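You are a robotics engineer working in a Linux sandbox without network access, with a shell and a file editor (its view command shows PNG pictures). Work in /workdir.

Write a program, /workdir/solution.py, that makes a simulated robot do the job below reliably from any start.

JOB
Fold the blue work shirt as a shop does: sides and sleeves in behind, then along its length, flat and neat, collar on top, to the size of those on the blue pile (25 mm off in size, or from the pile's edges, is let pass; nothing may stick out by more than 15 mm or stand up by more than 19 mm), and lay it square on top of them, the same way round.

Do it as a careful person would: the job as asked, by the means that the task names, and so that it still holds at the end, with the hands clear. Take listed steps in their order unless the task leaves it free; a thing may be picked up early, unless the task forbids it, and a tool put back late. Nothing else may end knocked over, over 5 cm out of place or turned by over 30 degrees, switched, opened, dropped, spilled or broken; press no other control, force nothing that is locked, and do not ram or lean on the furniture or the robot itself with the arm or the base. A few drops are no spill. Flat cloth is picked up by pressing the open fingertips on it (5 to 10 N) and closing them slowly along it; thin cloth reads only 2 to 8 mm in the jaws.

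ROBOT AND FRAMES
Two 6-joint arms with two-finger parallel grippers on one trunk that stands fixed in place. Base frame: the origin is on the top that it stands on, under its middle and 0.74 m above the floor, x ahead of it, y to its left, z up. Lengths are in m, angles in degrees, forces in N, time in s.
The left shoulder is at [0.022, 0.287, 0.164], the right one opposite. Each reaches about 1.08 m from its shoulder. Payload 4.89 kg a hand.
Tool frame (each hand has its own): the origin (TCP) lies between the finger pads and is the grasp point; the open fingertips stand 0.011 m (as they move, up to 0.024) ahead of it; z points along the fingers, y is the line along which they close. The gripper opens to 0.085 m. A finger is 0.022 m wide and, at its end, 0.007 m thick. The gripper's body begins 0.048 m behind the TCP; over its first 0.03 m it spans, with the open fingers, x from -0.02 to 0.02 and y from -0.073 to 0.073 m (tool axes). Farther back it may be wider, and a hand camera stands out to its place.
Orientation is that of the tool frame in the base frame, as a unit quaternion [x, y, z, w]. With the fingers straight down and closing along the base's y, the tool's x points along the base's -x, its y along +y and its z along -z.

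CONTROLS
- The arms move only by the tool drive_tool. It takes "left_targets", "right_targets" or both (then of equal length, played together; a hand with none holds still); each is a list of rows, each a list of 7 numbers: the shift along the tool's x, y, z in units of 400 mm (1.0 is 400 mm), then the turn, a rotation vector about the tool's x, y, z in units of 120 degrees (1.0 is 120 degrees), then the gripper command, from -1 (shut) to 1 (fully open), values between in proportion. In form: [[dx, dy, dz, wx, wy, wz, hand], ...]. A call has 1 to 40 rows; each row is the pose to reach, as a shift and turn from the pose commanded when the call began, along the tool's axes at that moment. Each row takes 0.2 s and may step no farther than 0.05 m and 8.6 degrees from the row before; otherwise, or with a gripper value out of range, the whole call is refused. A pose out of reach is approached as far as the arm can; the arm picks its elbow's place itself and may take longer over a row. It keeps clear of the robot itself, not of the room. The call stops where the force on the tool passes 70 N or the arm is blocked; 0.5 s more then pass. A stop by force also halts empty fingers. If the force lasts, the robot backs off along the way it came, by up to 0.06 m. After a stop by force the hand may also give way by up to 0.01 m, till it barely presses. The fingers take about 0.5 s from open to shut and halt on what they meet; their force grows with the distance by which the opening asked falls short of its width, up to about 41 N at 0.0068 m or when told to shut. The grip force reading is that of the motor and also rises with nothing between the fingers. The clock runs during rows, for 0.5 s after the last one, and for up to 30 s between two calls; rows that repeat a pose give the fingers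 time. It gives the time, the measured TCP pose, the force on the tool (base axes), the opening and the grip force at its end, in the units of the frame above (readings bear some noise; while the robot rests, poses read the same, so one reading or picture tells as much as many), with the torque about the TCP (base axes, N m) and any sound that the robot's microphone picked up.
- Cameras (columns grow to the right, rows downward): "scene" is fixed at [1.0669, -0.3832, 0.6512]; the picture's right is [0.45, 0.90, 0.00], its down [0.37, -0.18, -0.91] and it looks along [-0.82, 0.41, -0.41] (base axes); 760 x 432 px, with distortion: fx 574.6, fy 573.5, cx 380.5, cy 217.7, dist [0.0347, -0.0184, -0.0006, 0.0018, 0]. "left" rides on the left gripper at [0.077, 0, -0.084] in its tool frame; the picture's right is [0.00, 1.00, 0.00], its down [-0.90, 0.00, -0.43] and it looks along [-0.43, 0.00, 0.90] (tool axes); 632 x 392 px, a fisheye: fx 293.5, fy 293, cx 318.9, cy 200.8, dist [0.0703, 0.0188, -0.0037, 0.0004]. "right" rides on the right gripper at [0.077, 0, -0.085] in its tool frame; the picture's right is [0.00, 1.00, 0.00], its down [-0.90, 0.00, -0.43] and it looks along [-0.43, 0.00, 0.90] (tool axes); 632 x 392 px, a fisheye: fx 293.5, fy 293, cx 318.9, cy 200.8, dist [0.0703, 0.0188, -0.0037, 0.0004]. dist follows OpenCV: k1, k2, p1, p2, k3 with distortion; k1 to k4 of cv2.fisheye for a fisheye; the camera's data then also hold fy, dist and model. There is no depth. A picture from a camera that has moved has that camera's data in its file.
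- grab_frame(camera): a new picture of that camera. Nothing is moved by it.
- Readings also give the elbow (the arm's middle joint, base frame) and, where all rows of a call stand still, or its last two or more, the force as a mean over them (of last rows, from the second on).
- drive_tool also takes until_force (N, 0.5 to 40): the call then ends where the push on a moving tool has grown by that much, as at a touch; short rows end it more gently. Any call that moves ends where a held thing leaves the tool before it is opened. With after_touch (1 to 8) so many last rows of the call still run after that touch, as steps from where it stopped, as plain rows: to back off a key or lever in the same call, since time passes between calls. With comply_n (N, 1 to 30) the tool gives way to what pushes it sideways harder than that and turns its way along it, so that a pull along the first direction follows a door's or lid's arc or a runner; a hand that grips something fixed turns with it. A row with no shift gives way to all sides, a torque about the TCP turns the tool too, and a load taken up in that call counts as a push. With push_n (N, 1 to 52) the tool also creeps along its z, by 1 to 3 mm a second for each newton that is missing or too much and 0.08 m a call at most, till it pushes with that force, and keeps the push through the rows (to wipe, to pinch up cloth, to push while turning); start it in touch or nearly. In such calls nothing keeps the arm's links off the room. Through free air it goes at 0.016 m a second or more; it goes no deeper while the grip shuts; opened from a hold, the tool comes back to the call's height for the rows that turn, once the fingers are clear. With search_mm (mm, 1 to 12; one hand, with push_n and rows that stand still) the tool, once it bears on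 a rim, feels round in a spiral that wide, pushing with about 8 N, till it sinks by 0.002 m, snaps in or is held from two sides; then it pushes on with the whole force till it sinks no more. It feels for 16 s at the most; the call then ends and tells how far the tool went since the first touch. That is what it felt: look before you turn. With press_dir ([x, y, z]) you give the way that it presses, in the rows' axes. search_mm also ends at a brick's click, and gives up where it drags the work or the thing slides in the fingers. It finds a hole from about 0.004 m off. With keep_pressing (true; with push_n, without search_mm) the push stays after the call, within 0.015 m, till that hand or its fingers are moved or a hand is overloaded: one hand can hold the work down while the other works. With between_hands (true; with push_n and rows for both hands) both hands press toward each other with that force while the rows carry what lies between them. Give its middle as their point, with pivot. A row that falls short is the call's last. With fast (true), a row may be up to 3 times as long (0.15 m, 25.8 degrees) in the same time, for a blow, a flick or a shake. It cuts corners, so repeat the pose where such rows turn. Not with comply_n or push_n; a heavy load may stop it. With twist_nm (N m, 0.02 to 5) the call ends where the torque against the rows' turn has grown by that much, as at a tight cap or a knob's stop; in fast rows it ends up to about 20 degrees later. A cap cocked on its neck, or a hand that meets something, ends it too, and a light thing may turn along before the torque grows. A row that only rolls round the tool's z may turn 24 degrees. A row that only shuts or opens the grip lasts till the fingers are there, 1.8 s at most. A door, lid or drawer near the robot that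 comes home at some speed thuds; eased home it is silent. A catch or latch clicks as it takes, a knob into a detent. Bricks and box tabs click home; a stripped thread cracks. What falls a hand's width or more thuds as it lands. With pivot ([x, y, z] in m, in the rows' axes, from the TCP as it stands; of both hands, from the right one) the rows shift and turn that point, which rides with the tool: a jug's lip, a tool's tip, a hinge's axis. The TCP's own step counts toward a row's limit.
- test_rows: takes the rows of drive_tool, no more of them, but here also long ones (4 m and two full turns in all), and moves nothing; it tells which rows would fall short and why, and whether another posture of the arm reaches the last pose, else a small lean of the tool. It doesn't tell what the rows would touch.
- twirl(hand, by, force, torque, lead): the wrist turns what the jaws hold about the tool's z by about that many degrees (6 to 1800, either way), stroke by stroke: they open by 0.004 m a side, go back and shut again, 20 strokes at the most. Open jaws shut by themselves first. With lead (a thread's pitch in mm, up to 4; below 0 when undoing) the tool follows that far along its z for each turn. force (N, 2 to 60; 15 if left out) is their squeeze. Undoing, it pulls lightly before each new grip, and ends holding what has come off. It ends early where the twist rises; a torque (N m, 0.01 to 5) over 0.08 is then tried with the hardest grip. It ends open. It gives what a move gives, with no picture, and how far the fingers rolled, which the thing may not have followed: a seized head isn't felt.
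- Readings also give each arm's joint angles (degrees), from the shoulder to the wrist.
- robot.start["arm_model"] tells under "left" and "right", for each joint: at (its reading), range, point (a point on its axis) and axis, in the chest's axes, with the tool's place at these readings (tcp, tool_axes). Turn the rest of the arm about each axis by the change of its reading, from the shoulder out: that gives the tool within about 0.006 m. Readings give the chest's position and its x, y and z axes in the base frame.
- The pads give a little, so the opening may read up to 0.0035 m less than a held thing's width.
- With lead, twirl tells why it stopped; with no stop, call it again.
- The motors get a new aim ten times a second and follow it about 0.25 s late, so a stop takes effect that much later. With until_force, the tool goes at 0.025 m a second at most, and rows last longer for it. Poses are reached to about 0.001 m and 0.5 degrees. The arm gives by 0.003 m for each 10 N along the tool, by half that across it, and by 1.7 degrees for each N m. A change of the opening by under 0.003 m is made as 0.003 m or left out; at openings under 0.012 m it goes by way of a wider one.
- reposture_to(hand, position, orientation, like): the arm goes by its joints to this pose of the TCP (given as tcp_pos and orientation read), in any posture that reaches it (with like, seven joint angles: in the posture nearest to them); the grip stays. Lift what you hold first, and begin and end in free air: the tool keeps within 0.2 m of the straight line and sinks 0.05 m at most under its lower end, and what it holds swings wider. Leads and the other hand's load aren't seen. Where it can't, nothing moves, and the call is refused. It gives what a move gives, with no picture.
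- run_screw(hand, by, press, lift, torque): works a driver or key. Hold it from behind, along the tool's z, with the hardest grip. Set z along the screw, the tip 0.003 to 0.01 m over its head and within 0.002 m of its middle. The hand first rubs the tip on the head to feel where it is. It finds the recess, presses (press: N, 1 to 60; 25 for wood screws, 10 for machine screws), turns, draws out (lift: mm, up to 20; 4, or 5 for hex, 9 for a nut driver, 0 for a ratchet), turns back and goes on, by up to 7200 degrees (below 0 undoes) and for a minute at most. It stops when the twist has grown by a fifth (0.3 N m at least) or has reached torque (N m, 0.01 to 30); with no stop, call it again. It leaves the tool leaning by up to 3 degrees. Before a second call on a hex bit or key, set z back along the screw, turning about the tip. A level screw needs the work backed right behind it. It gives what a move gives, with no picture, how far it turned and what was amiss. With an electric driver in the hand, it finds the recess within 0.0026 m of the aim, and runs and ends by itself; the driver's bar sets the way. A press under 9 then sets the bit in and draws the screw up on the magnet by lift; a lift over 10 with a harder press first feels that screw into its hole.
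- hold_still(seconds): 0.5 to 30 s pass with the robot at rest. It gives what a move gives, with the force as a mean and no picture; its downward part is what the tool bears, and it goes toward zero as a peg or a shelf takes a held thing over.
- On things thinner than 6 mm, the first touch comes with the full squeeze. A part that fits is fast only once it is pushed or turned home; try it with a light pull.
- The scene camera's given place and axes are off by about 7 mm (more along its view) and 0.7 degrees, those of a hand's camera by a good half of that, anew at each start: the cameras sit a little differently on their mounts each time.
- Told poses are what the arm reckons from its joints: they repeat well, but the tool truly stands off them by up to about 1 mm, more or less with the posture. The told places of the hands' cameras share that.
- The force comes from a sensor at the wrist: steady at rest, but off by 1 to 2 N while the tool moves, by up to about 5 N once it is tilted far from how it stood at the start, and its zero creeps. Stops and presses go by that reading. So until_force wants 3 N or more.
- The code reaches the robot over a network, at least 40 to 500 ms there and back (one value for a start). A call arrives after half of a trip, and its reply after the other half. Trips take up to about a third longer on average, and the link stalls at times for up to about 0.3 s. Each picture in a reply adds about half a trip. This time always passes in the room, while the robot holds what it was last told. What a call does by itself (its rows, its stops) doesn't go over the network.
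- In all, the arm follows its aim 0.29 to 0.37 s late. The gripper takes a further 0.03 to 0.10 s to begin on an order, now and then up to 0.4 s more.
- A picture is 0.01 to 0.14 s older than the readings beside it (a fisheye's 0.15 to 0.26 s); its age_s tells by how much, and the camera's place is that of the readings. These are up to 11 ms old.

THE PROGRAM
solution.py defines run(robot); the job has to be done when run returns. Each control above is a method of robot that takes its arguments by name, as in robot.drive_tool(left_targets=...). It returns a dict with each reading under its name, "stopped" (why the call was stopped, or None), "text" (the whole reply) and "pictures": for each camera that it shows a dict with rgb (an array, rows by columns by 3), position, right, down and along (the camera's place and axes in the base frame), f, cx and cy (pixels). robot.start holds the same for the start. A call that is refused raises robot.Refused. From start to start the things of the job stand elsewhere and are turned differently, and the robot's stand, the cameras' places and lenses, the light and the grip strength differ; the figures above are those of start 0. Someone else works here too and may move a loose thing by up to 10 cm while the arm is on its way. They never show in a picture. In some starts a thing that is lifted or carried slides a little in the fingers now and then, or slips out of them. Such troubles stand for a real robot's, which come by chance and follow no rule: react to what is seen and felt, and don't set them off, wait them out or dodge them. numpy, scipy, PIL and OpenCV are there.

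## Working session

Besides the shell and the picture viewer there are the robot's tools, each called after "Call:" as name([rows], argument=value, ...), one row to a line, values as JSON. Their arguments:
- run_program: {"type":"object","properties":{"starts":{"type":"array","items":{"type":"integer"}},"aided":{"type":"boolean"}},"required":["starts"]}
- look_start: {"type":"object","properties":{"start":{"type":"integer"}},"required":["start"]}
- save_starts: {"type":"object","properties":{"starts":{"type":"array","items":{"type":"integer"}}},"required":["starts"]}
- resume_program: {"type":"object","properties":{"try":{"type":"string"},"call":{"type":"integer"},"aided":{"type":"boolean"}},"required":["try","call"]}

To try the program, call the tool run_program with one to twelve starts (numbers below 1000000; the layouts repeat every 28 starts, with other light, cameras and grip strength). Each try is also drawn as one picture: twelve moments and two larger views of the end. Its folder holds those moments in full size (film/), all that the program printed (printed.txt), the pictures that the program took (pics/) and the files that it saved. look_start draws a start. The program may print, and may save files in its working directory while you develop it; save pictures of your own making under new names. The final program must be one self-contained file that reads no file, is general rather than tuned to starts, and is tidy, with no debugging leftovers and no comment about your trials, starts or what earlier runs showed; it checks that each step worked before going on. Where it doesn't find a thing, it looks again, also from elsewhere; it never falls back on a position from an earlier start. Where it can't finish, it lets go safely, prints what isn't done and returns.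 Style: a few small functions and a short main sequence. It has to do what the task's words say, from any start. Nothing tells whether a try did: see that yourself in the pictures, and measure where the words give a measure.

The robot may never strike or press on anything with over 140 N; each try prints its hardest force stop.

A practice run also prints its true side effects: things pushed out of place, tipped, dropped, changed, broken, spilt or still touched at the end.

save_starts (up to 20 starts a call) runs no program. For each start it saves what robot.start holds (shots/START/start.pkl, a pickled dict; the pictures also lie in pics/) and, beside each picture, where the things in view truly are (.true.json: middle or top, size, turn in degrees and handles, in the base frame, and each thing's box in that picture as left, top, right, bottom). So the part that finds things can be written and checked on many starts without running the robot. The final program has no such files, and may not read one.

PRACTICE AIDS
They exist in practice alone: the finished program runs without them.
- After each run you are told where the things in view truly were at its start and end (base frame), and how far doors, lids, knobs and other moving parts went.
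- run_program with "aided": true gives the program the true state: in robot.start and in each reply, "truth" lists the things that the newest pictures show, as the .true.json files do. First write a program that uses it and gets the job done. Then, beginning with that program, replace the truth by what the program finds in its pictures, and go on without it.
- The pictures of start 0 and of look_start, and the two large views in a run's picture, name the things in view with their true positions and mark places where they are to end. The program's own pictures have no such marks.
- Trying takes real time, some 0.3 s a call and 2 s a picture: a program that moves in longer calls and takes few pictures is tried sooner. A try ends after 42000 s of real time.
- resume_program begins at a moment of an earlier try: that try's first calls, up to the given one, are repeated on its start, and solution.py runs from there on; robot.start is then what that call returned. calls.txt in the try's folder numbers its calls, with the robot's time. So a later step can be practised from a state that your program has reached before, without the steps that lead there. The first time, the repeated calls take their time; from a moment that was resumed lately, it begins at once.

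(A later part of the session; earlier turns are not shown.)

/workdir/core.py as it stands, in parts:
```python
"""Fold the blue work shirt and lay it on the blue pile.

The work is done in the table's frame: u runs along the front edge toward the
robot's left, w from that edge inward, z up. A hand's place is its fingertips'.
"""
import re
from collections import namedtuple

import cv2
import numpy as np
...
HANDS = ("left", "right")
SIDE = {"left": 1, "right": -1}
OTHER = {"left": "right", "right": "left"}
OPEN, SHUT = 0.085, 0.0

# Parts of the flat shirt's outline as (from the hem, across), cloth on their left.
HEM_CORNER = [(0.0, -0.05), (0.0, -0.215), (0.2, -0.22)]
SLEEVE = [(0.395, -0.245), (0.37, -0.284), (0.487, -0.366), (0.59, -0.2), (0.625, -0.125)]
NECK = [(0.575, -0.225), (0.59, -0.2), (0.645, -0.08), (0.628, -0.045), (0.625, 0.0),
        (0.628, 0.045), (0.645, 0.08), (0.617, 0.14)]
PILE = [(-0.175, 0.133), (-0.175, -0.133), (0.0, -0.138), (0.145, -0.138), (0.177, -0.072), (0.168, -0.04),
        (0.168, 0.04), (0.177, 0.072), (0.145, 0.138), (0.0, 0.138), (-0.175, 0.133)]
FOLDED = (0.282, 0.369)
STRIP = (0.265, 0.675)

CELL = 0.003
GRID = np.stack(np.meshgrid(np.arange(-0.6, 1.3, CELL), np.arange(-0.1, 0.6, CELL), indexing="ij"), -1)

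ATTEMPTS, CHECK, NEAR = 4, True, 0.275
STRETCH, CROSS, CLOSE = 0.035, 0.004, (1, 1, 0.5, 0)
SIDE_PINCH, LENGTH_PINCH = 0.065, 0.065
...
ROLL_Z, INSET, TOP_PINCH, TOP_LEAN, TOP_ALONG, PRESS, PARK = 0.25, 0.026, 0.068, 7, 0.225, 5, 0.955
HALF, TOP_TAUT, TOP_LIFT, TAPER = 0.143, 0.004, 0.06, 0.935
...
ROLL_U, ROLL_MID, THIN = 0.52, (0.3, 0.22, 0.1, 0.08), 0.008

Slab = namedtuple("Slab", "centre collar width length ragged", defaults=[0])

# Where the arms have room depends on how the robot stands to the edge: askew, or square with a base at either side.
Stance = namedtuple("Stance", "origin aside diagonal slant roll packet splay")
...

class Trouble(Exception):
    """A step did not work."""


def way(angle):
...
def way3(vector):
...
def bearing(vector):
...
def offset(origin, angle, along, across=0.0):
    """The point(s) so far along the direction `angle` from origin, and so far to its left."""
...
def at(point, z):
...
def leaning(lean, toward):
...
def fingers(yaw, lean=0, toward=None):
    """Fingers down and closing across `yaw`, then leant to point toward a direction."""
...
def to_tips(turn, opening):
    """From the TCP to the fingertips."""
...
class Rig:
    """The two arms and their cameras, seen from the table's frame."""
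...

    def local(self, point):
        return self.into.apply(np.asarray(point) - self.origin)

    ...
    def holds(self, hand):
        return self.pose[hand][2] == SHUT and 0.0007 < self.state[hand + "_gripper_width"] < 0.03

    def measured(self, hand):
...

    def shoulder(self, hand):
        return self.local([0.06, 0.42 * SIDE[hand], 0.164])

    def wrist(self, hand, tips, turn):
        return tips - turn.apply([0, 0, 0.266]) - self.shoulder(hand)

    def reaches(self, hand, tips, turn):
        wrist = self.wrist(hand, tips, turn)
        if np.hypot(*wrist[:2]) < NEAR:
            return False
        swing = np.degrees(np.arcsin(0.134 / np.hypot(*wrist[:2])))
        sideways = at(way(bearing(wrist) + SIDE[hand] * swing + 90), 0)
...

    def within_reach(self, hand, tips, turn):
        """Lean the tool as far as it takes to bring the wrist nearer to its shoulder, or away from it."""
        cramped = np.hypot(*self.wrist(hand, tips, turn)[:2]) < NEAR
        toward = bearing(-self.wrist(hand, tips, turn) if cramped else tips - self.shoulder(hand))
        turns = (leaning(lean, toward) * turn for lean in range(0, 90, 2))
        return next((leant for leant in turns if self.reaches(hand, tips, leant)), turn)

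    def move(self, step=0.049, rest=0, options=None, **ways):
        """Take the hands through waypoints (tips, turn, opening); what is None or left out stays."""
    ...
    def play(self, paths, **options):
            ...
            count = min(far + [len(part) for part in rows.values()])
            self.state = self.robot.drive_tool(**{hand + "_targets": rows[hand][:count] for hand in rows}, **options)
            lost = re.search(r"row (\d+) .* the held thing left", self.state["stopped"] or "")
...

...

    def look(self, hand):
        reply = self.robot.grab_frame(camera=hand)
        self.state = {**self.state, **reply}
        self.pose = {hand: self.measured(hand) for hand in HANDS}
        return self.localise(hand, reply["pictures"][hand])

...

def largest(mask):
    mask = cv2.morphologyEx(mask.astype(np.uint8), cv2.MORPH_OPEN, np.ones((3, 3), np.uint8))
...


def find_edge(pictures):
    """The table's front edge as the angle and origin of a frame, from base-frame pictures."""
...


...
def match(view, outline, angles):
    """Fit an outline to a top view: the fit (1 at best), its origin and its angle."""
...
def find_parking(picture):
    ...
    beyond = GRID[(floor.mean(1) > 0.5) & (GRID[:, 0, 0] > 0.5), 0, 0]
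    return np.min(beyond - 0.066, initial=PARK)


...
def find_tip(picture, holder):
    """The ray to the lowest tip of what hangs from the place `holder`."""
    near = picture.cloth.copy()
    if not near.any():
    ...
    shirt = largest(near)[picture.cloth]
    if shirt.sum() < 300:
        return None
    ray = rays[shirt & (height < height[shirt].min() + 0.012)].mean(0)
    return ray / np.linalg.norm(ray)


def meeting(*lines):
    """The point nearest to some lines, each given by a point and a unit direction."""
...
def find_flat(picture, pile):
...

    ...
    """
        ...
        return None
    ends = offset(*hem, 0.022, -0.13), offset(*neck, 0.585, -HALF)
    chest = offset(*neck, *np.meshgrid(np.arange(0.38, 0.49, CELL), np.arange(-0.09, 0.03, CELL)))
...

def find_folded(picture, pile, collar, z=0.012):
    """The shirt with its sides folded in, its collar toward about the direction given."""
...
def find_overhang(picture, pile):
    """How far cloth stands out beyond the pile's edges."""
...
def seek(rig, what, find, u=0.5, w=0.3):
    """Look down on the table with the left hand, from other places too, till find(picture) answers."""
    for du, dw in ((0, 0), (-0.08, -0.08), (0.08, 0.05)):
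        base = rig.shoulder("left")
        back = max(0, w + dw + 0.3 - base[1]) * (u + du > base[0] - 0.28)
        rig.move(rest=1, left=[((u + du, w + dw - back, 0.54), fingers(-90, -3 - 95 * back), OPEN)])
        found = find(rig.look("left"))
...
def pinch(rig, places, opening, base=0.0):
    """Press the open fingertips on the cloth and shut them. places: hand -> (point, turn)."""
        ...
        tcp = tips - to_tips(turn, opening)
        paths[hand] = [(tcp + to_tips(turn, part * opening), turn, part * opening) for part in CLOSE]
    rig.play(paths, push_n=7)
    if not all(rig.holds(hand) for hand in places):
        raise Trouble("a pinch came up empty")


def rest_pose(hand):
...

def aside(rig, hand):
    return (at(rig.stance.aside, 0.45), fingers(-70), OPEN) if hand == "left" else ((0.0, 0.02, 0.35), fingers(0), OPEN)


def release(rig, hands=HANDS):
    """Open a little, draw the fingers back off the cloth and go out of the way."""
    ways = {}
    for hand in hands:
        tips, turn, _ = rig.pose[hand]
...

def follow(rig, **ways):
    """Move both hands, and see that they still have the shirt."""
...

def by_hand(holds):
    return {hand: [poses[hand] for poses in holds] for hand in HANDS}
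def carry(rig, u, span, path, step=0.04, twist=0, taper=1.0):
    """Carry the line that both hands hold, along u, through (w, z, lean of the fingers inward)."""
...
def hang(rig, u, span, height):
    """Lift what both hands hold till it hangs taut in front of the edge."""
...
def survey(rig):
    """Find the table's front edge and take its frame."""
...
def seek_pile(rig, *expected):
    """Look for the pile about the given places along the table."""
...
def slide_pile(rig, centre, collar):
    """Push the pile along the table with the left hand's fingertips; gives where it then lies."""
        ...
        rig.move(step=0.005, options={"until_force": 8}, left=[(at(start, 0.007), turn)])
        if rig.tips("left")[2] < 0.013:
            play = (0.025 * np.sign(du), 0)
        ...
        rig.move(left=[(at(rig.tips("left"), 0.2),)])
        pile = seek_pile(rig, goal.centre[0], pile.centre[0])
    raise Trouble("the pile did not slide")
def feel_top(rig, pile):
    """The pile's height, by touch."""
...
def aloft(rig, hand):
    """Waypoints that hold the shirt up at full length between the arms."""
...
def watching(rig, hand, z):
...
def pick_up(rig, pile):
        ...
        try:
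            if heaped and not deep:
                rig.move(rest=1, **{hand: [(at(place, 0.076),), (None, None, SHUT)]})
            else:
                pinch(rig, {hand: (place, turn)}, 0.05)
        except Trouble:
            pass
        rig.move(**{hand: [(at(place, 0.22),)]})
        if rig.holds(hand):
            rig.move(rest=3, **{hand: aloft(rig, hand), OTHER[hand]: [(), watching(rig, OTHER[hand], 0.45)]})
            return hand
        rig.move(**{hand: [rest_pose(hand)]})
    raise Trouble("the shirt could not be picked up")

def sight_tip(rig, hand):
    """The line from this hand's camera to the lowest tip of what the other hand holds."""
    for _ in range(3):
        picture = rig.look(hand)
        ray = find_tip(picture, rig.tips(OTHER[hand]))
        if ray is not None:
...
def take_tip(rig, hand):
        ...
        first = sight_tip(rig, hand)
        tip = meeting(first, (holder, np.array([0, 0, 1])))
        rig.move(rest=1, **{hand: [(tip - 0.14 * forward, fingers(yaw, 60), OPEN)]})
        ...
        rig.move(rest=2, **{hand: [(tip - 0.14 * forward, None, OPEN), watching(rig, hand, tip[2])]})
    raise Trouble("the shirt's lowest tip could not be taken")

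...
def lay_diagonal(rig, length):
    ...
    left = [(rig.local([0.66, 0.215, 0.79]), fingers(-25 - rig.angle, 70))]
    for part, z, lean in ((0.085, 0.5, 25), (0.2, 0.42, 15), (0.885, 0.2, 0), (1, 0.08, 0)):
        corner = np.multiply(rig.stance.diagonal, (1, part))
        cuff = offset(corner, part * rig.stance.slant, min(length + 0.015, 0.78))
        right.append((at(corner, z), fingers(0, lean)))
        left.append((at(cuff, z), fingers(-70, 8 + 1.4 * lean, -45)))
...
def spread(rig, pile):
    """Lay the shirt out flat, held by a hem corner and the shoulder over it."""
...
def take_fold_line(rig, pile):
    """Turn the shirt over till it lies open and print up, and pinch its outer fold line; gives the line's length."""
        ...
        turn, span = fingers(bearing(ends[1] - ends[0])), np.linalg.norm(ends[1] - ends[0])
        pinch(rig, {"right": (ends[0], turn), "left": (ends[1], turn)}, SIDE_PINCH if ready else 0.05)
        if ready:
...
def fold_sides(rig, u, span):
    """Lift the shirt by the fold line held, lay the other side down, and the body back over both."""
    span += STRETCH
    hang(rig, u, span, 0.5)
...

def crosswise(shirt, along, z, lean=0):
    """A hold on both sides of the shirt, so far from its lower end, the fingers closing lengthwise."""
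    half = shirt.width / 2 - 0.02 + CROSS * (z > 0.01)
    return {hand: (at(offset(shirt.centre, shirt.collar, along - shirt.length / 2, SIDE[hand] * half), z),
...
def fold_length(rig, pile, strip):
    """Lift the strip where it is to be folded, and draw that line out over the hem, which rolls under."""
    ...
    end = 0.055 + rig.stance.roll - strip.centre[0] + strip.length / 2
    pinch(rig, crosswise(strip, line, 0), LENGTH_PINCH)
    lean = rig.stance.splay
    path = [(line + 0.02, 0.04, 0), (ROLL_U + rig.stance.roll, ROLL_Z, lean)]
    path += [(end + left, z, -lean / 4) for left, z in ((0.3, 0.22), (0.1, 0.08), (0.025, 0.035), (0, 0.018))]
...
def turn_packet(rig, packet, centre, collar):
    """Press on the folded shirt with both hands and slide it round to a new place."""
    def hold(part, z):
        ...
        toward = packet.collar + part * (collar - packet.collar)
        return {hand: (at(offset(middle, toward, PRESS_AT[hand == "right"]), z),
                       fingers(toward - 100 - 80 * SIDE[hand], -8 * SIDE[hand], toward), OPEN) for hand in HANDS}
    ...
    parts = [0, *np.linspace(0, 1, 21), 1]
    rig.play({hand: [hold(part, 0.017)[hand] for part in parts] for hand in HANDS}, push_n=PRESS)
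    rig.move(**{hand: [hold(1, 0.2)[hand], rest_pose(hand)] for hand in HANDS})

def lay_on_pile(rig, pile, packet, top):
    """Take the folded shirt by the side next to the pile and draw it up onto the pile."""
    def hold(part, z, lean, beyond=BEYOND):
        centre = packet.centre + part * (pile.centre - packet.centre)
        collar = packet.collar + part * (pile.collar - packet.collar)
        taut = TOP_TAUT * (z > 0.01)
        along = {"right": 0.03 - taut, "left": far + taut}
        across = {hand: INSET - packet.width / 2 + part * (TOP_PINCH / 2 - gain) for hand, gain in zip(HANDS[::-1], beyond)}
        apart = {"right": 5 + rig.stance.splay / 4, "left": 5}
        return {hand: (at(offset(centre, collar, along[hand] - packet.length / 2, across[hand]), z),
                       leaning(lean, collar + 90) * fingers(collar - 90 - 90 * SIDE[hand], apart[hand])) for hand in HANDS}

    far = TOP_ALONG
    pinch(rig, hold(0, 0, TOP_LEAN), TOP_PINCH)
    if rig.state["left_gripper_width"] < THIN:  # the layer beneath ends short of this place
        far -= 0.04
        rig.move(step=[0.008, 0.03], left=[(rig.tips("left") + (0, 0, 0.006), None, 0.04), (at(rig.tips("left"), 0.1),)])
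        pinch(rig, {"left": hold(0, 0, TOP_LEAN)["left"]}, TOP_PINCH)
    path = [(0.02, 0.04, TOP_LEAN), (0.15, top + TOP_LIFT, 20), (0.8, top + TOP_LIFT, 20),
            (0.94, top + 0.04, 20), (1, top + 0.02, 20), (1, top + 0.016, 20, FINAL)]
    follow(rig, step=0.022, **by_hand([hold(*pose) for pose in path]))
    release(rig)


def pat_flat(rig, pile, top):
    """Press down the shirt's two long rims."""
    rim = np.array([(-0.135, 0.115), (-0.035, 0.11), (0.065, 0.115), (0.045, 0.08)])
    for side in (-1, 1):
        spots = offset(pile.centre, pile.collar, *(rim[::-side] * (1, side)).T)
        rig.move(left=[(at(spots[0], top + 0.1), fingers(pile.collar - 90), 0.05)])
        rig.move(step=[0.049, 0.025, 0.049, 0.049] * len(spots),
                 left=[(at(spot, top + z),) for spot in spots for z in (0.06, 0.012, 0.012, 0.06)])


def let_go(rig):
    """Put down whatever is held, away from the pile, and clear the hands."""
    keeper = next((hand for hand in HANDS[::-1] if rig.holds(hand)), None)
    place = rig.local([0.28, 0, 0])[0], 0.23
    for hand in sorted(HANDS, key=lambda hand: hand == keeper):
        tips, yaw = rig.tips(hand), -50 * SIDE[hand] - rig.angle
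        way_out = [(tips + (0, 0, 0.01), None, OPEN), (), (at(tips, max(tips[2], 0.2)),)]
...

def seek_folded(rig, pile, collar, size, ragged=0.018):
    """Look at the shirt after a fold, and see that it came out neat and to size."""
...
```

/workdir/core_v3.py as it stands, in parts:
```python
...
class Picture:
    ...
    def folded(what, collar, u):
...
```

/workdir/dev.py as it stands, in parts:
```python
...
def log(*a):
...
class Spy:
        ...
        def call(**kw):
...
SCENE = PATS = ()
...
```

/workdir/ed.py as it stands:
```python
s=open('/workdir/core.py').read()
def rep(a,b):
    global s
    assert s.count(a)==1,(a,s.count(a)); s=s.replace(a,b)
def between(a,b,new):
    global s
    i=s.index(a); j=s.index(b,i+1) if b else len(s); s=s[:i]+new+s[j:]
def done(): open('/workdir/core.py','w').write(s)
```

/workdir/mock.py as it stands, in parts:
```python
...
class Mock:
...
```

View /workdir/v/a.png

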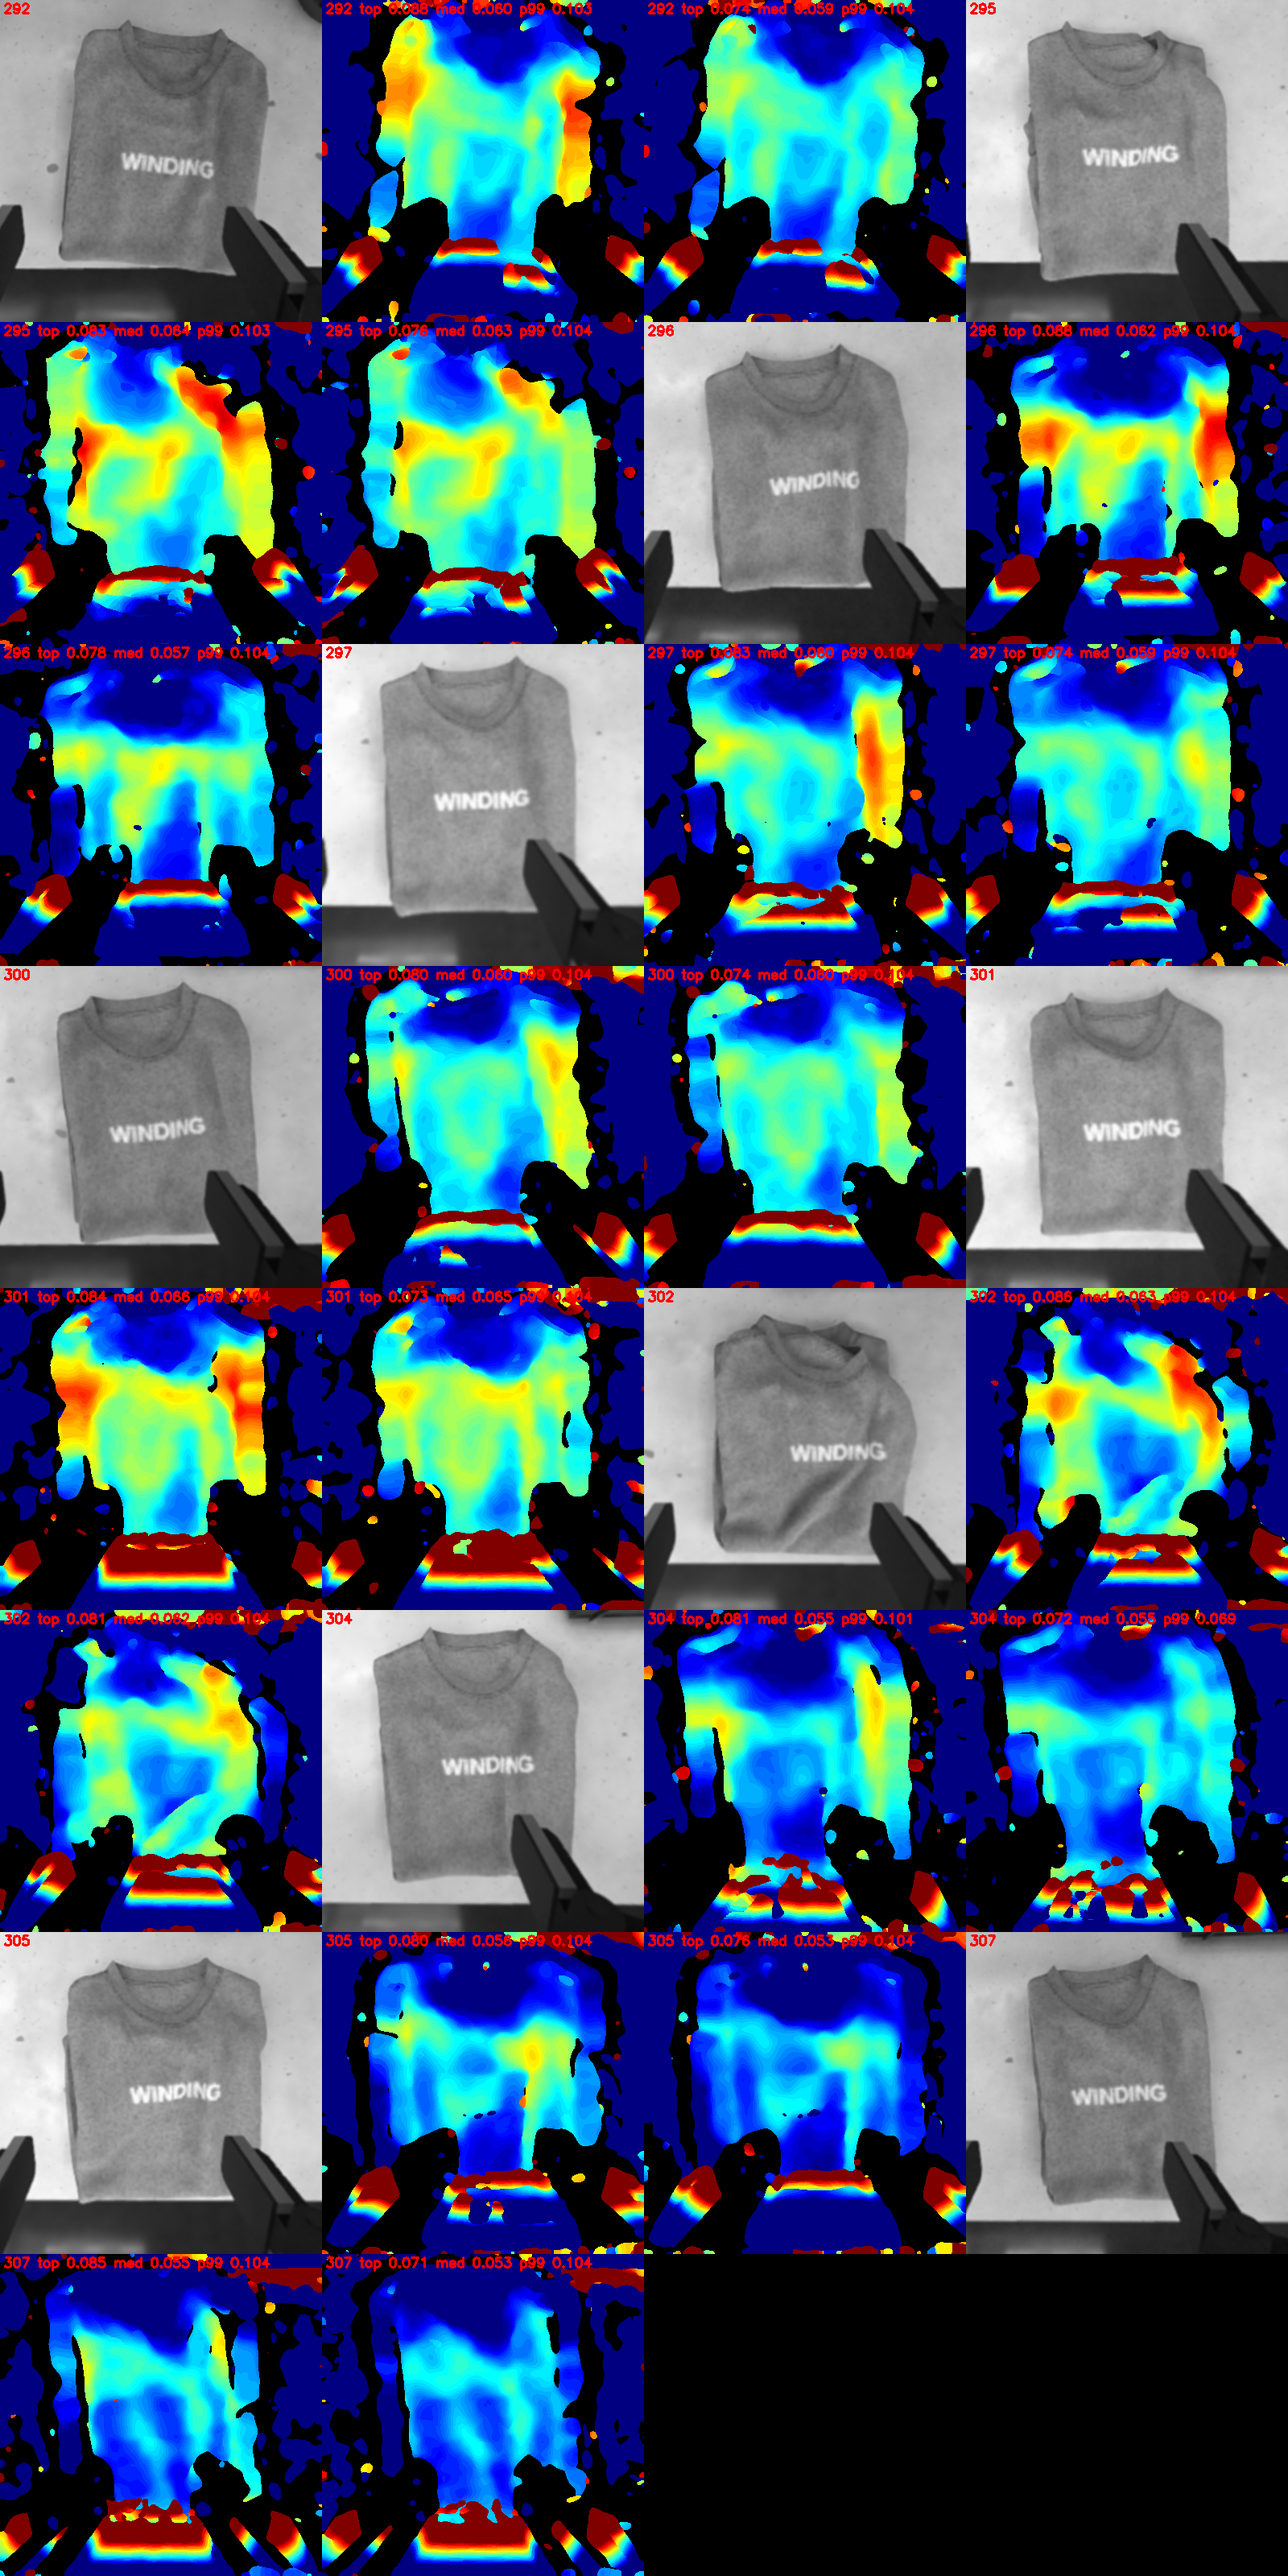

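```bash
cd /workdir && cat > e.py <<'E'
from ed import *
between('"""Fold the blue','import re','''"""Fold the blue work shirt and lay it on the blue pile.

The pile is pushed aside for room. The shirt is shaken out between the hands, spread, folded
sides first and then along its length, and drawn onto the pile, which goes back to its place.

The work is done in the table's frame: u runs along the front edge toward the
robot's left, w from that edge inward, z up. A hand's place is its fingertips'.
"""
''')
between('OPEN, SHUT =','\nSlab = named','''OPEN, SHUT = 0.085, 0.0
ATTEMPTS = 6

# Parts of the flat shirt's outline as (from the hem, across), cloth on their left.
HEM_CORNER = [(0.0, -0.05), (0.0, -0.215), (0.2, -0.22)]
SLEEVE = [(0.395, -0.245), (0.37, -0.284), (0.487, -0.366), (0.59, -0.2), (0.625, -0.125)]
NECK = [(0.575, -0.225), (0.59, -0.2), (0.645, -0.08), (0.628, -0.045), (0.625, 0.0),
        (0.628, 0.045), (0.645, 0.08), (0.617, 0.14)]
# The outline of a folded shirt about its middle.
PILE = [(-0.175, 0.133), (-0.175, -0.133), (0.0, -0.138), (0.145, -0.138), (0.177, -0.072), (0.168, -0.04),
        (0.168, 0.04), (0.177, 0.072), (0.145, 0.138), (0.0, 0.138), (-0.175, 0.133)]
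# Width and length with the sides folded in, and fully folded.
STRIP, FOLDED = (0.265, 0.675), (0.282, 0.369)

CELL = 0.003
GRID = np.stack(np.meshgrid(np.arange(-0.3, 1.4, CELL), np.arange(-0.1, 0.6, CELL), indexing="ij"), -1)
''')
between('# Where the arms have room','\n\nclass Trouble','''# The arms have room in other places when the robot stands square to the edge than when it stands askew.
Stance = namedtuple("Stance", [
    "origin",    # where u begins, from the edge's point nearest the robot
    "aside",     # where the left hand waits
    "corner",    # where the hem's corner goes when the shirt is laid down by its diagonal
    "slant",     # the direction of that diagonal
    "roll",      # how far the fold along the length is shifted in u
    "packet",    # the u at which the folded shirt waits for the pile
    "splay"])    # how far the fingers lean toward their own base when near it
ASKEW = Stance(origin=0.0, aside=(0.8, 0.25), corner=(0.15, 0.35), slant=0, roll=0.0, packet=0.19, splay=0)
SQUARE = Stance(origin=-0.41, aside=(0.75, 0.0), corner=(-0.04, 0.18), slant=23, roll=0.15, packet=0.16, splay=40)
''')
rep('"_gripper_width"] < 0.03','"_gripper_width"] < 0.04')
rep('''    def shoulder(self, hand):
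        return self.local([0.06, 0.42 * SIDE[hand], 0.164])
''','''    def shoulder(self, hand):
        return self.local([0.06, 0.42 * SIDE[hand], 0.164])

    def cramped(self, hand, tips, turn):
        return np.hypot(*self.wrist(hand, tips, turn)[:2]) < 0.275
''')
rep('''        wrist = self.wrist(hand, tips, turn)
        if np.hypot(*wrist[:2]) < NEAR:
            return False
''','''        if self.cramped(hand, tips, turn):
            return False
        wrist = self.wrist(hand, tips, turn)
''')
rep('''        cramped = np.hypot(*self.wrist(hand, tips, turn)[:2]) < NEAR
        toward = bearing(-self.wrist(hand, tips, turn) if cramped else tips - self.shoulder(hand))
        turns = (leaning(lean, toward) * turn''','''        toward = -self.wrist(hand, tips, turn) if self.cramped(hand, tips, turn) else tips - self.shoulder(hand)
        turns = (leaning(lean, bearing(toward)) * turn''')
rep('''    def look(self, hand):
''','''    def untangle(self, hand, tips, turn, opening):
        """Bring a hand to a pose by its joints, in the posture that its arm had at the start."""
        self.move(rest=2, **{hand: [(None, None, opening)]})
        back = self.into.inv()
        self.state = self.robot.reposture_to(
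            hand=hand, position=(self.origin + back.apply(tips - to_tips(turn, opening))).tolist(),
            orientation=(back * turn).as_quat().tolist(), like=list(self.robot.start[hand + "_joint angles"]))
        self.pose[hand] = self.measured(hand)

    def look(self, hand):
''')
between('def largest(','def find_edge','''def largest(mask, within=True):
    """The connected part of a mask that has the most cells within another."""
    mask = cv2.morphologyEx(mask.astype(np.uint8), cv2.MORPH_OPEN, np.ones((3, 3), np.uint8))
    labels = cv2.connectedComponents(mask)[1]
    sizes = np.bincount(labels[(labels > 0) & within])
    return labels == (sizes.argmax() if len(sizes) else -1)


''')
rep('initial=PARK','initial=0.955')
between('    near = picture.cloth.copy()','    if shirt.sum()','''    if not picture.cloth.any():
        return None
    rays, gap = picture.rays(picture.cloth), (holder - picture.position)[:2]
    flat = np.hypot(rays[:, 0], rays[:, 1])
    height = picture.position[2] + np.linalg.norm(gap) * rays[:, 2] / flat
    beside = rays[:, :2] @ way(bearing(gap) + 90) / flat * np.linalg.norm(gap)
    near, overhead = picture.cloth.copy(), picture.cloth.copy()
    near[picture.cloth] = (abs(beside) < 0.17) & (height > 0.12) & (rays[:, :2] @ gap > 0)
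    overhead[picture.cloth] = rays[:, 2] > 0
    shirt = largest(near, overhead)[picture.cloth]
''')
rep('''    ray = rays[shirt & (height < height[shirt].min() + 0.012)].mean(0)
    return ray / np.linalg.norm(ray)
''','''    return way3(rays[shirt & (height < height[shirt].min() + 0.012)].mean(0))
''')
rep('0.585, -HALF)','0.585, -0.143)')
rep('''    """Look down on the table with the left hand, from other places too, till find(picture) answers."""
    for du, dw in ((0, 0), (-0.08, -0.08), (0.08, 0.05)):
        base = rig.shoulder("left")
        back = max(0, w + dw + 0.3 - base[1]) * (u + du > base[0] - 0.28)
''','''    """Look down on the table with the left hand, from other places too, till find(picture) answers."""
    base = rig.shoulder("left")
    for du, dw in ((0, 0), (-0.08, -0.08), (0.08, 0.05)):
        back = max(0, w + dw + 0.3 - base[1]) * (u + du > base[0] - 0.28)  # to keep off the arm's own base
''')
rep('for part in CLOSE','for part in (1, 1, 0.5, 0)')
between('def aside(','def release','''def aside(rig, hand):
    if hand == "left":
        return at(rig.stance.aside, 0.45), fingers(-70), OPEN
    return at((0.0, 0.02), 0.35), fingers(0), OPEN


''')
rep('def release(rig, hands=HANDS):','def release(rig):'); rep('''    ways = {}
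    for hand in hands:''','''    ways = {}
    for hand in HANDS:''')
between('def follow(','def by_hand','''def check_hold(rig, *hands):
    if not all(rig.holds(hand) for hand in hands):
        raise Trouble("the shirt is not in the fingers")


def follow(rig, **ways):
    """Move both hands, and see that they still have the shirt."""
    rig.move(rest=1, **ways)
    check_hold(rig, *HANDS)


''')
rep('''    if not all(rig.holds(hand) for hand in places):
        raise Trouble("a pinch came up empty")
''','''    check_hold(rig, *places)
''')
between('        if rig.tips("left")[2] < 0.013:','        pile = seek_pile(rig, goal','''        gap = at((0.025 * np.sign(du), 0), 0)
        if rig.tips("left")[2] < 0.013:
            rig.move(step=0.02, options={"until_force": 20}, left=[(at(start, 0.007) + gap,), (at(end, 0.006), turned)])
        rig.move(left=[(rig.tips("left") - gap + (0, 0, lift),) for lift in (0.01, 0.19)])
''')
rep('''            rig.move(rest=3, **{hand: aloft(rig, hand), OTHER[hand]: [(), watching(rig, OTHER[hand], 0.45)]})
            return hand
        rig.move(**{hand: [rest_pose(hand)]})
''','''            rig.move(rest=3, **{hand: aloft(rig, hand), OTHER[hand]: [(), watching(rig, OTHER[hand], 0.45)]})
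            return hand
        rig.move(**{hand: [rest_pose(hand)]})
''')
rep('''        try:
            if heaped and not deep:
                rig.move(rest=1, **{hand: [(at(place, 0.076),), (None, None, SHUT)]})
            else:
                pinch(rig, {hand: (place, turn)}, 0.05)
        except Trouble:
            pass
        rig.move(**{hand: [(at(place, 0.22),)]})
        if rig.holds(hand):
''','''        with suppress(Trouble):
            if heaped and not deep:
                rig.move(rest=1, **{hand: [(at(place, 0.076),), (None, None, SHUT)]})
            else:
                pinch(rig, {hand: (place, turn)}, 0.05)
        firm = rig.state[hand + "_gripper_width"] > 0.0017
        rig.move(**{hand: [(None, None, None if firm else 0.05), (at(place, 0.22),)]})
        if rig.holds(hand):
''')
rep('from collections import namedtuple\n','from collections import namedtuple\nfrom contextlib import suppress\n')
rep('''        picture = rig.look(hand)
        ray = find_tip''','''        check_hold(rig, OTHER[hand])
        picture = rig.look(hand)
        ray = find_tip''')
between('        tip = meeting(first, (holder','    raise Trouble("the shirt\'s lowest','''        rough = meeting(first, (holder, np.array([0, 0, 1])))
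        rig.move(rest=1, **{hand: [(rough - 0.14 * forward, fingers(yaw, 60), OPEN)]})
        tip = meeting(first, sight_tip(rig, hand)) + (0, 0, 0.004)
        if np.linalg.norm(tip - rough) < 0.16 and tip[2] > 0.17:
            rig.move(step=[0.04, 0.02, 0.022], rest=1, **{hand: [
                (tip - 0.04 * forward, fingers(yaw, 60)), (tip + 0.015 * forward,),
                (tip + 0.028 * forward - (0, 0, 0.005), None, SHUT)]})
        if rig.holds(hand):
            return np.linalg.norm(rig.tips(hand) - holder)
        rig.move(rest=2, **{hand: [(rough - 0.14 * forward, None, OPEN), watching(rig, hand, max(rough[2], 0.25))]})
''')
between('    for part, z, lean in ((0.085','        right.append','''    for short, z, lean in ((0.32, 0.5, 25), (0.28, 0.42, 15), (0.04, 0.2, 0), (0, 0.08, 0)):
        corner = offset(rig.stance.corner, rig.stance.slant, 0, -short)
        cuff = offset(corner, rig.stance.slant, min(length + 0.015, 0.78))
''')
rep('SIDE_PINCH if','0.065 if')
between('    span += STRETCH','def crosswise','''    span += 0.035
    hang(rig, u, span, 0.5)
    inward = [(-0.04, 0.3, 0), (0.2, 0.273, 30), (0.372, 0.245, 48)]
    outward = [(0.342, 0.235, 48), (0.252, 0.225, 45), (0.09, 0.035, 35), (0.05, 0.014, 35)]
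    carry(rig, u, span, inward, taper=0.935)
    carry(rig, u, span, outward, step=0.03, taper=0.935)
    release(rig)


''')
rep('0.02 + CROSS *','0.02 + 0.004 *')
rep('line, 0), LENGTH_PINCH)','line, 0), 0.065)')
rep('(ROLL_U + rig.stance.roll, ROLL_Z, lean)','(0.52 + rig.stance.roll, 0.25, lean)')
rep('PRESS_AT[hand == "right"]','0.08 if hand == "left" else -0.13')
rep('push_n=PRESS','push_n=5')
between('def lay_on_pile(','def seek_folded','''def lay_on_pile(rig, pile, packet, top):
    """Take the folded shirt by the side next to the pile and draw it up onto the pile."""
    along, gathered = {"right": 0.03, "left": 0.225}, {"right": 0.021, "left": 0.022}

    def hold(part, z, lean, short=0.0):
        centre = packet.centre + part * (pile.centre - packet.centre)
        collar = packet.collar + part * (pile.collar - packet.collar)
        poses = {}
        for hand, lag, apart in (("left", 0.014, 5), ("right", 0.005, 5 + rig.stance.splay / 4)):
            place = offset(centre, collar, along[hand] + 0.004 * SIDE[hand] * (z > 0) - packet.length / 2,
                           0.026 - packet.width / 2 + part * (gathered[hand] - short * lag))
            poses[hand] = at(place, z), leaning(lean, collar + 90) * fingers(collar - 90 - 90 * SIDE[hand], apart)
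        return poses

    pinch(rig, hold(0, 0, 7), 0.068)
    if rig.state["left_gripper_width"] < 0.0068:  # the half beneath ends short of this place
        along["left"], gathered["left"] = 0.185, 0.033
        tips = rig.tips("left")
        rig.move(step=[0.008, 0.03], left=[(tips + (0, 0, 0.006), None, 0.04), (at(tips, 0.1),)])
        pinch(rig, {"left": hold(0, 0, 7)["left"]}, 0.068)
    path = [(0.02, 0.04, 7), (0.15, top + 0.06, 20), (0.8, top + 0.06, 20), (0.94, top + 0.04, 20), (1, top + 0.02, 20)]
    follow(rig, step=0.022, **by_hand([hold(*pose, overshoot=True) for pose in path] + [hold(1, top + 0.016, 20)]))
    release(rig)


def pat_flat(rig, pile, top):
    """Press down the shirt's long rims, its shoulders and its chest."""
    half = np.array([(-0.135, 0.115), (-0.035, 0.11), (0.065, 0.115), (0.115, 0.09), (0.045, 0.08), (0.04, 0.028)])
    spots = offset(pile.centre, pile.collar, *np.vstack([half * (1, -1), half[::-1]]).T)
    rig.move(left=[(at(spots[0], top + 0.1), fingers(pile.collar - 90), 0.05)])
    rig.move(step=[0.049, 0.025, 0.049, 0.049] * len(spots),
             left=[(at(spot, top + z),) for spot in spots for z in (0.06, 0.012, 0.012, 0.06)])


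def let_go(rig):
    """Put down whatever is held, away from the pile, and clear the hands."""
    keeper = next((hand for hand in HANDS[::-1] if rig.holds(hand)), None)
    place = rig.local([0.28, 0, 0])[0], 0.23
    for hand in sorted(HANDS, key=lambda hand: hand == keeper):
        tips, yaw = rig.tips(hand), -50 * SIDE[hand] - rig.angle
        way_out = [(tips + (0, 0, 0.01), None, OPEN), (), (at(tips, max(tips[2], 0.2)),)]
        if hand == keeper:
            way_out = [(at(tips, max(tips[2], 0.2)),), (at(place, 0.72), fingers(yaw, 45)),
                       (at(place, 0.08), fingers(yaw)), (None, None, OPEN), (), (at(place, 0.25),)]
        try:
            rig.move(**{hand: way_out + [aside(rig, hand)]})
        except Trouble:
            rig.untangle(hand, *aside(rig, hand))


'''.replace('short=0.0','overshoot=False').replace('short * lag','overshoot * lag'))
between('def seek_folded',None,'''def seek_folded(rig, pile, collar, size, slack, ragged=0.018):
    """Look at the shirt after a fold, and see that it came out neat and to size."""
    shirt = seek(rig, "the folded shirt", lambda picture: find_folded(picture, pile, collar), 0.05 + 0.62 * size[1])
    if shirt.ragged > ragged or np.abs(np.subtract((shirt.width, shirt.length), size)).max() > slack:
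        raise Trouble("a fold came out untidy")
    return shirt


def lane(rig, w):
    """The w nearest to this one at which the pile passes the left arm's base."""
    return min(w, rig.shoulder("left")[1] - 0.283)


def fold(rig, pile, slack):
    """Fold the shirt, however it lies, and turn it like the pile; gives where it then lies."""
    spread(rig, pile)
    fold_sides(rig, min(0.11, pile.centre[0] - 0.83), take_fold_line(rig, pile))
    fold_length(rig, pile, seek_folded(rig, pile, 0, STRIP, slack, ragged=0.024))
    packet = seek_folded(rig, pile, 0, FOLDED, slack)
    turn_packet(rig, packet, np.array([rig.stance.packet, max(0.17, pile.centre[1] - 0.005)]), 96)
    return seek_folded(rig, pile, 90, FOLDED, slack + 0.002)


def stack(rig, packet, slack, undo):
    """Fetch the pile and lay the folded shirt on it. With undo, take it off again if it lies badly."""
    pile = slide_pile(rig, np.array([packet.centre[0] + 0.345, lane(rig, packet.centre[1])]), packet.collar)
    top = feel_top(rig, pile)
    lay_on_pile(rig, pile, packet, top)
    pat_flat(rig, pile, top)
    if seek(rig, "the pile", lambda picture: find_overhang(picture, pile), *pile.centre) > slack:
        if undo:
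            rig.move(left=[aside(rig, "left")])
            pinch(rig, {"right": (pile.centre - (0.08, 0), fingers(0))}, 0.05, top)
        raise Trouble("the shirt does not lie square on the pile")


def run(robot):
    rig = Rig(robot)
    try:
        survey(rig)
        home = seek_pile(rig, 0.6 - rig.stance.origin, 0.45)
        parking = np.array([seek(rig, "the table", find_parking, 0.6), lane(rig, home.centre[1])])
        for attempt in range(1, ATTEMPTS + 1):
            slack = 0.02 if attempt <= 2 else 0.024
            try:
                packet = fold(rig, slide_pile(rig, parking, 90), slack)
                stack(rig, packet, slack, undo=attempt < ATTEMPTS)
                break
            except Trouble as why:
                print("Starting afresh:" if attempt < ATTEMPTS else "The shirt is not done:", why)
                let_go(rig)
        if home.centre[0] > parking[0]:
            slide_pile(rig, parking, 90)
        slide_pile(rig, home.centre, home.collar)
    except (Trouble, robot.Refused) as why:
        print("The job is not finished:", why)
''')
done()
E
python e.py && python -m pyflakes core.py; awk 'length>120{print FILENAME": "FNR}' core.py; python mock.py 5 12 6 15 | cut -c1-170;  K="NOSH=1,FLIPS=1,OVER=1,HOLDS=[((0.61,0.28),'right',True),((0.45,0.08),'left',False),((0.41,0.23),'right',True)],LENS=[0.48,0.65,0.6]" python mock.py 12 3 | cut -c1-170; cat faults.py
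```

```text
NEAR fold:805>spread:665>take_diagonal:639>pick_up:577 {'arms ujoint-fingers': (0.016, 5)} of 5
NEAR fold:805>spread:665>take_diagonal:639>pick_up:581 {'arms ujoint-fingers': (0.016, 1)} of 4
NEAR fold:805>spread:672>lay_out:679>carry:486>follow:475 {'own right ujoint-fingers': (0.01, 21)} of 23
NEAR fold:805>spread:672>lay_out:680>release:465 {'own right ujoint-fingers': (0.016, 3)} of 23
NEAR fold:809>turn_packet:737 {'arms cam-ujoint': (0.015, 1)} of 15
start 5 calls 81 time 269 {'survey': 5, 'seek_pile>seek': 2, 'seek': 2, 'slide_pile>seek_pile': 15, 'slide_pile': 37, 'fold>spread': 68, 'fold>take_fold_line': 7, 'fold>f
start 12 calls 81 time 268 {'survey': 6, 'seek_pile>seek': 2, 'seek': 2, 'slide_pile>seek_pile': 15, 'slide_pile': 36, 'fold>spread': 68, 'fold>take_fold_line': 7, 'fold>
NEAR fold:805>spread:672>lay_out:679>carry:486>follow:475 {'pole right': (0.015, 21)} of 22
NEAR fold:805>spread:672>lay_out:680>release:465 {'pole right': (0.018, 3)} of 21
NEAR fold:807>fold_length:721>follow:475 {'pole left': (0.016, 35)} of 36
NEAR fold:807>fold_length:722>release:465 {'pole left': (0.018, 1)} of 21
start 6 calls 74 time 241 {'survey': 4, 'seek_pile>seek': 2, 'seek': 1, 'slide_pile>seek_pile': 9, 'slide_pile': 23, 'fold>spread': 64, 'fold>take_fold_line': 7, 'fold>fo
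start 15 calls 74 time 242 {'survey': 4, 'seek_pile>seek': 2, 'seek': 1, 'slide_pile>seek_pile': 9, 'slide_pile': 23, 'fold>spread': 65, 'fold>take_fold_line': 7, 'fold>f
Starting afresh: the shirt does not lie square on the pile
start 12 calls 179 time 602 {'survey': 6, 'seek_pile>seek': 2, 'seek': 2, 'slide_pile>seek_pile': 21, 'slide_pile': 50, 'fold>spread': 200, 'fold>take_fold_line': 36, 'fo
Starting afresh: the shirt does not lie square on the pile
start 3 calls 171 time 573 {'survey': 5, 'seek_pile>seek': 2, 'seek': 1, 'slide_pile>seek_pile': 15, 'slide_pile': 37, 'fold>spread': 198, 'fold>take_fold_line': 36, 'fol
import sys,io,contextlib,importlib,core,mock,re
lose=sys.argv[2] if len(sys.argv)>2 else ''
for n in range(int(sys.argv[3]) if len(sys.argv)>3 else 8,72):
    importlib.reload(core); vars(core).update(FAULT=n,FROM=n+1,TO=n+4)
    h0=core.Rig.holds
    core.Rig.holds=lambda s,h:h0(s,h) and not(h==lose and s.robot.n>=n and s.robot.n<=n+1)
    class Done(Exception): pass
    l0=core.let_go
    def lg(rig): l0(rig); core.seek_pile(rig,0.9); raise Done
    core.let_go=lg
    o=io.StringIO()
    with contextlib.redirect_stdout(o):
        try: mock.dry(int(sys.argv[1]))
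        except Done: pass
    L=o.getvalue().split('\n'); B=[l for l in L if re.match('BAD|NEAR|STEP',l) and ('let_go' in l or 'seek_pile' in l)]
    if B: print(n,[l for l in L if 'fault at' in l][0][12:],*B,sep='\n     ')
python3.13: No module named pyflakes
```

```bash
cd /workdir && cat > e.py <<'E'
from ed import *
rep('''    def local(self, point):''','''    def call(self, control, **arguments):
        try:
            self.state = {**self.state, **control(**arguments)}
        except self.robot.Refused as why:
            raise Trouble(why) from None

    def local(self, point):''')
rep('self.state = self.robot.drive_tool(**{hand','self.call(self.robot.drive_tool, **{hand')
rep('''        self.state = self.robot.reposture_to(
            hand=hand, position=(self.origin + back.apply(tips - to_tips(turn, opening))).tolist(),
            orientation=(back * turn).as_quat().tolist(), like=list(self.robot.start[hand + "_joint angles"]))
''','''        self.call(self.robot.reposture_to, hand=hand, like=list(self.robot.start[hand + "_joint angles"]),
                  position=(self.origin + back.apply(tips - to_tips(turn, opening))).tolist(),
                  orientation=(back * turn).as_quat().tolist())
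''')
rep('''        reply = self.robot.grab_frame(camera=hand)
        self.state = {**self.state, **reply}
''','''        self.call(self.robot.grab_frame, camera=hand)
''')
rep('reply["pictures"][hand]','self.state["pictures"][hand]')
rep('except (Trouble, robot.Refused) as why','except Trouble as why')
done()
E
python e.py; cat > t14.py <<'E'
from vw import *
import re
D=[];n=0
for d in sorted(glob.glob('runs/028*')):
    L=[l for l in open(d+'/log.txt').read().split('\n') if 'truth' not in l]; first=None
    for i,l in enumerate(L):
        m=re.match(r'(\d+) look (\w+) .*sight_tip',l)
        if not m: continue
        p=pic(glob.glob(d+'/%03d_*.pkl'%int(m[1]))[0]); o=OTHER[m[2]]; g=p.g
        holder=g.local(p.read[o+'_tcp_pos'])+to_tips(g.into*Rotation.from_quat(p.read[o+'_orientation']),0)
        r=find_tip(p,holder); old=None if 'None' in L[i+1] else np.array([float(x) for x in re.findall(r'-?\d\.\d*',L[i+1])]); n+=1
        if (r is None)!=(old is None) or (r is not None and np.linalg.norm(r-old)>0.01): print(d,m[1],r,old)
        if r is None: first=None; continue
        if first is None: first=(p.position,r)
        else:
            tip=meeting(first,(p.position,r)); D.append((np.linalg.norm(tip-meeting(first,(holder,np.array([0,0,1])))),tip[2])); first=None
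D=np.array(D); print(n,np.sort(D[:,0])[-8:],np.sort(D[:,1])[:4])
E
python t14.py; grep -h "pick_up t" runs/02[238]*/log.txt | grep -o "r \[[^]]* 0.1\] w0.0[0-9]*" | sed 's/.*w//' | sort | uniq -c | tr '\n' ' '
cat > x3.py <<'E'

def _run(robot):
    rig = Rig(robot); survey(rig)
    home = seek_pile(rig, 0.6 - rig.stance.origin, 0.45)
    parking = np.array([seek(rig, "the table", find_parking, 0.6), lane(rig, home.centre[1])])
    pile = slide_pile(rig, parking, 90)
    if rig.stance is SQUARE: slide_pile(rig, parking - (0.08, 0), 90); slide_pile(rig, parking, 90)
    for h in HANDS:
        rig.move(**{h: [watching(rig, h, 0.45)]})
        rig.untangle(h, *aside(rig, h)); log(rig.state['text'])
    slide_pile(rig, home.centre, home.collar)
COMMON = dict(SCENE=())
LANES = {}
E
cat core.py dev.py x3.py > solution.py; python -c "import solution"
```

```text
runs/028_start285 103 [0.70185532 0.57227109 0.42415198] [ 0.789  0.318 -0.526]
runs/028_start285 105 None [ 0.944  0.168 -0.284]
runs/028_start294 119 None [-0.782 -0.024 -0.623]
runs/028_start294 125 None [-0.807 -0.021 -0.59 ]
runs/028_start294 132 None [-0.794 -0.019 -0.608]
runs/028_start294 138 None [-0.805 -0.018 -0.593]
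runs/028_start294 145 None [-0.801 -0.017 -0.598]
runs/028_start294 151 None [-0.804 -0.018 -0.594]
116 [0.0567874  0.06290655 0.06366011 0.06390779 0.06617619 0.0685973
 0.07924606 0.10451948] [0.24108478 0.24307    0.24636208 0.24999015]
      1 0.0012       1 0.0042       1 0.0046       1 0.0048       1 0.0051       1 0.0052       2 0.0053       1 0.0055       3 0.0056       1 0.0059       1 0.006       1 0.0064       1 0.0065       1 0.0067 
```

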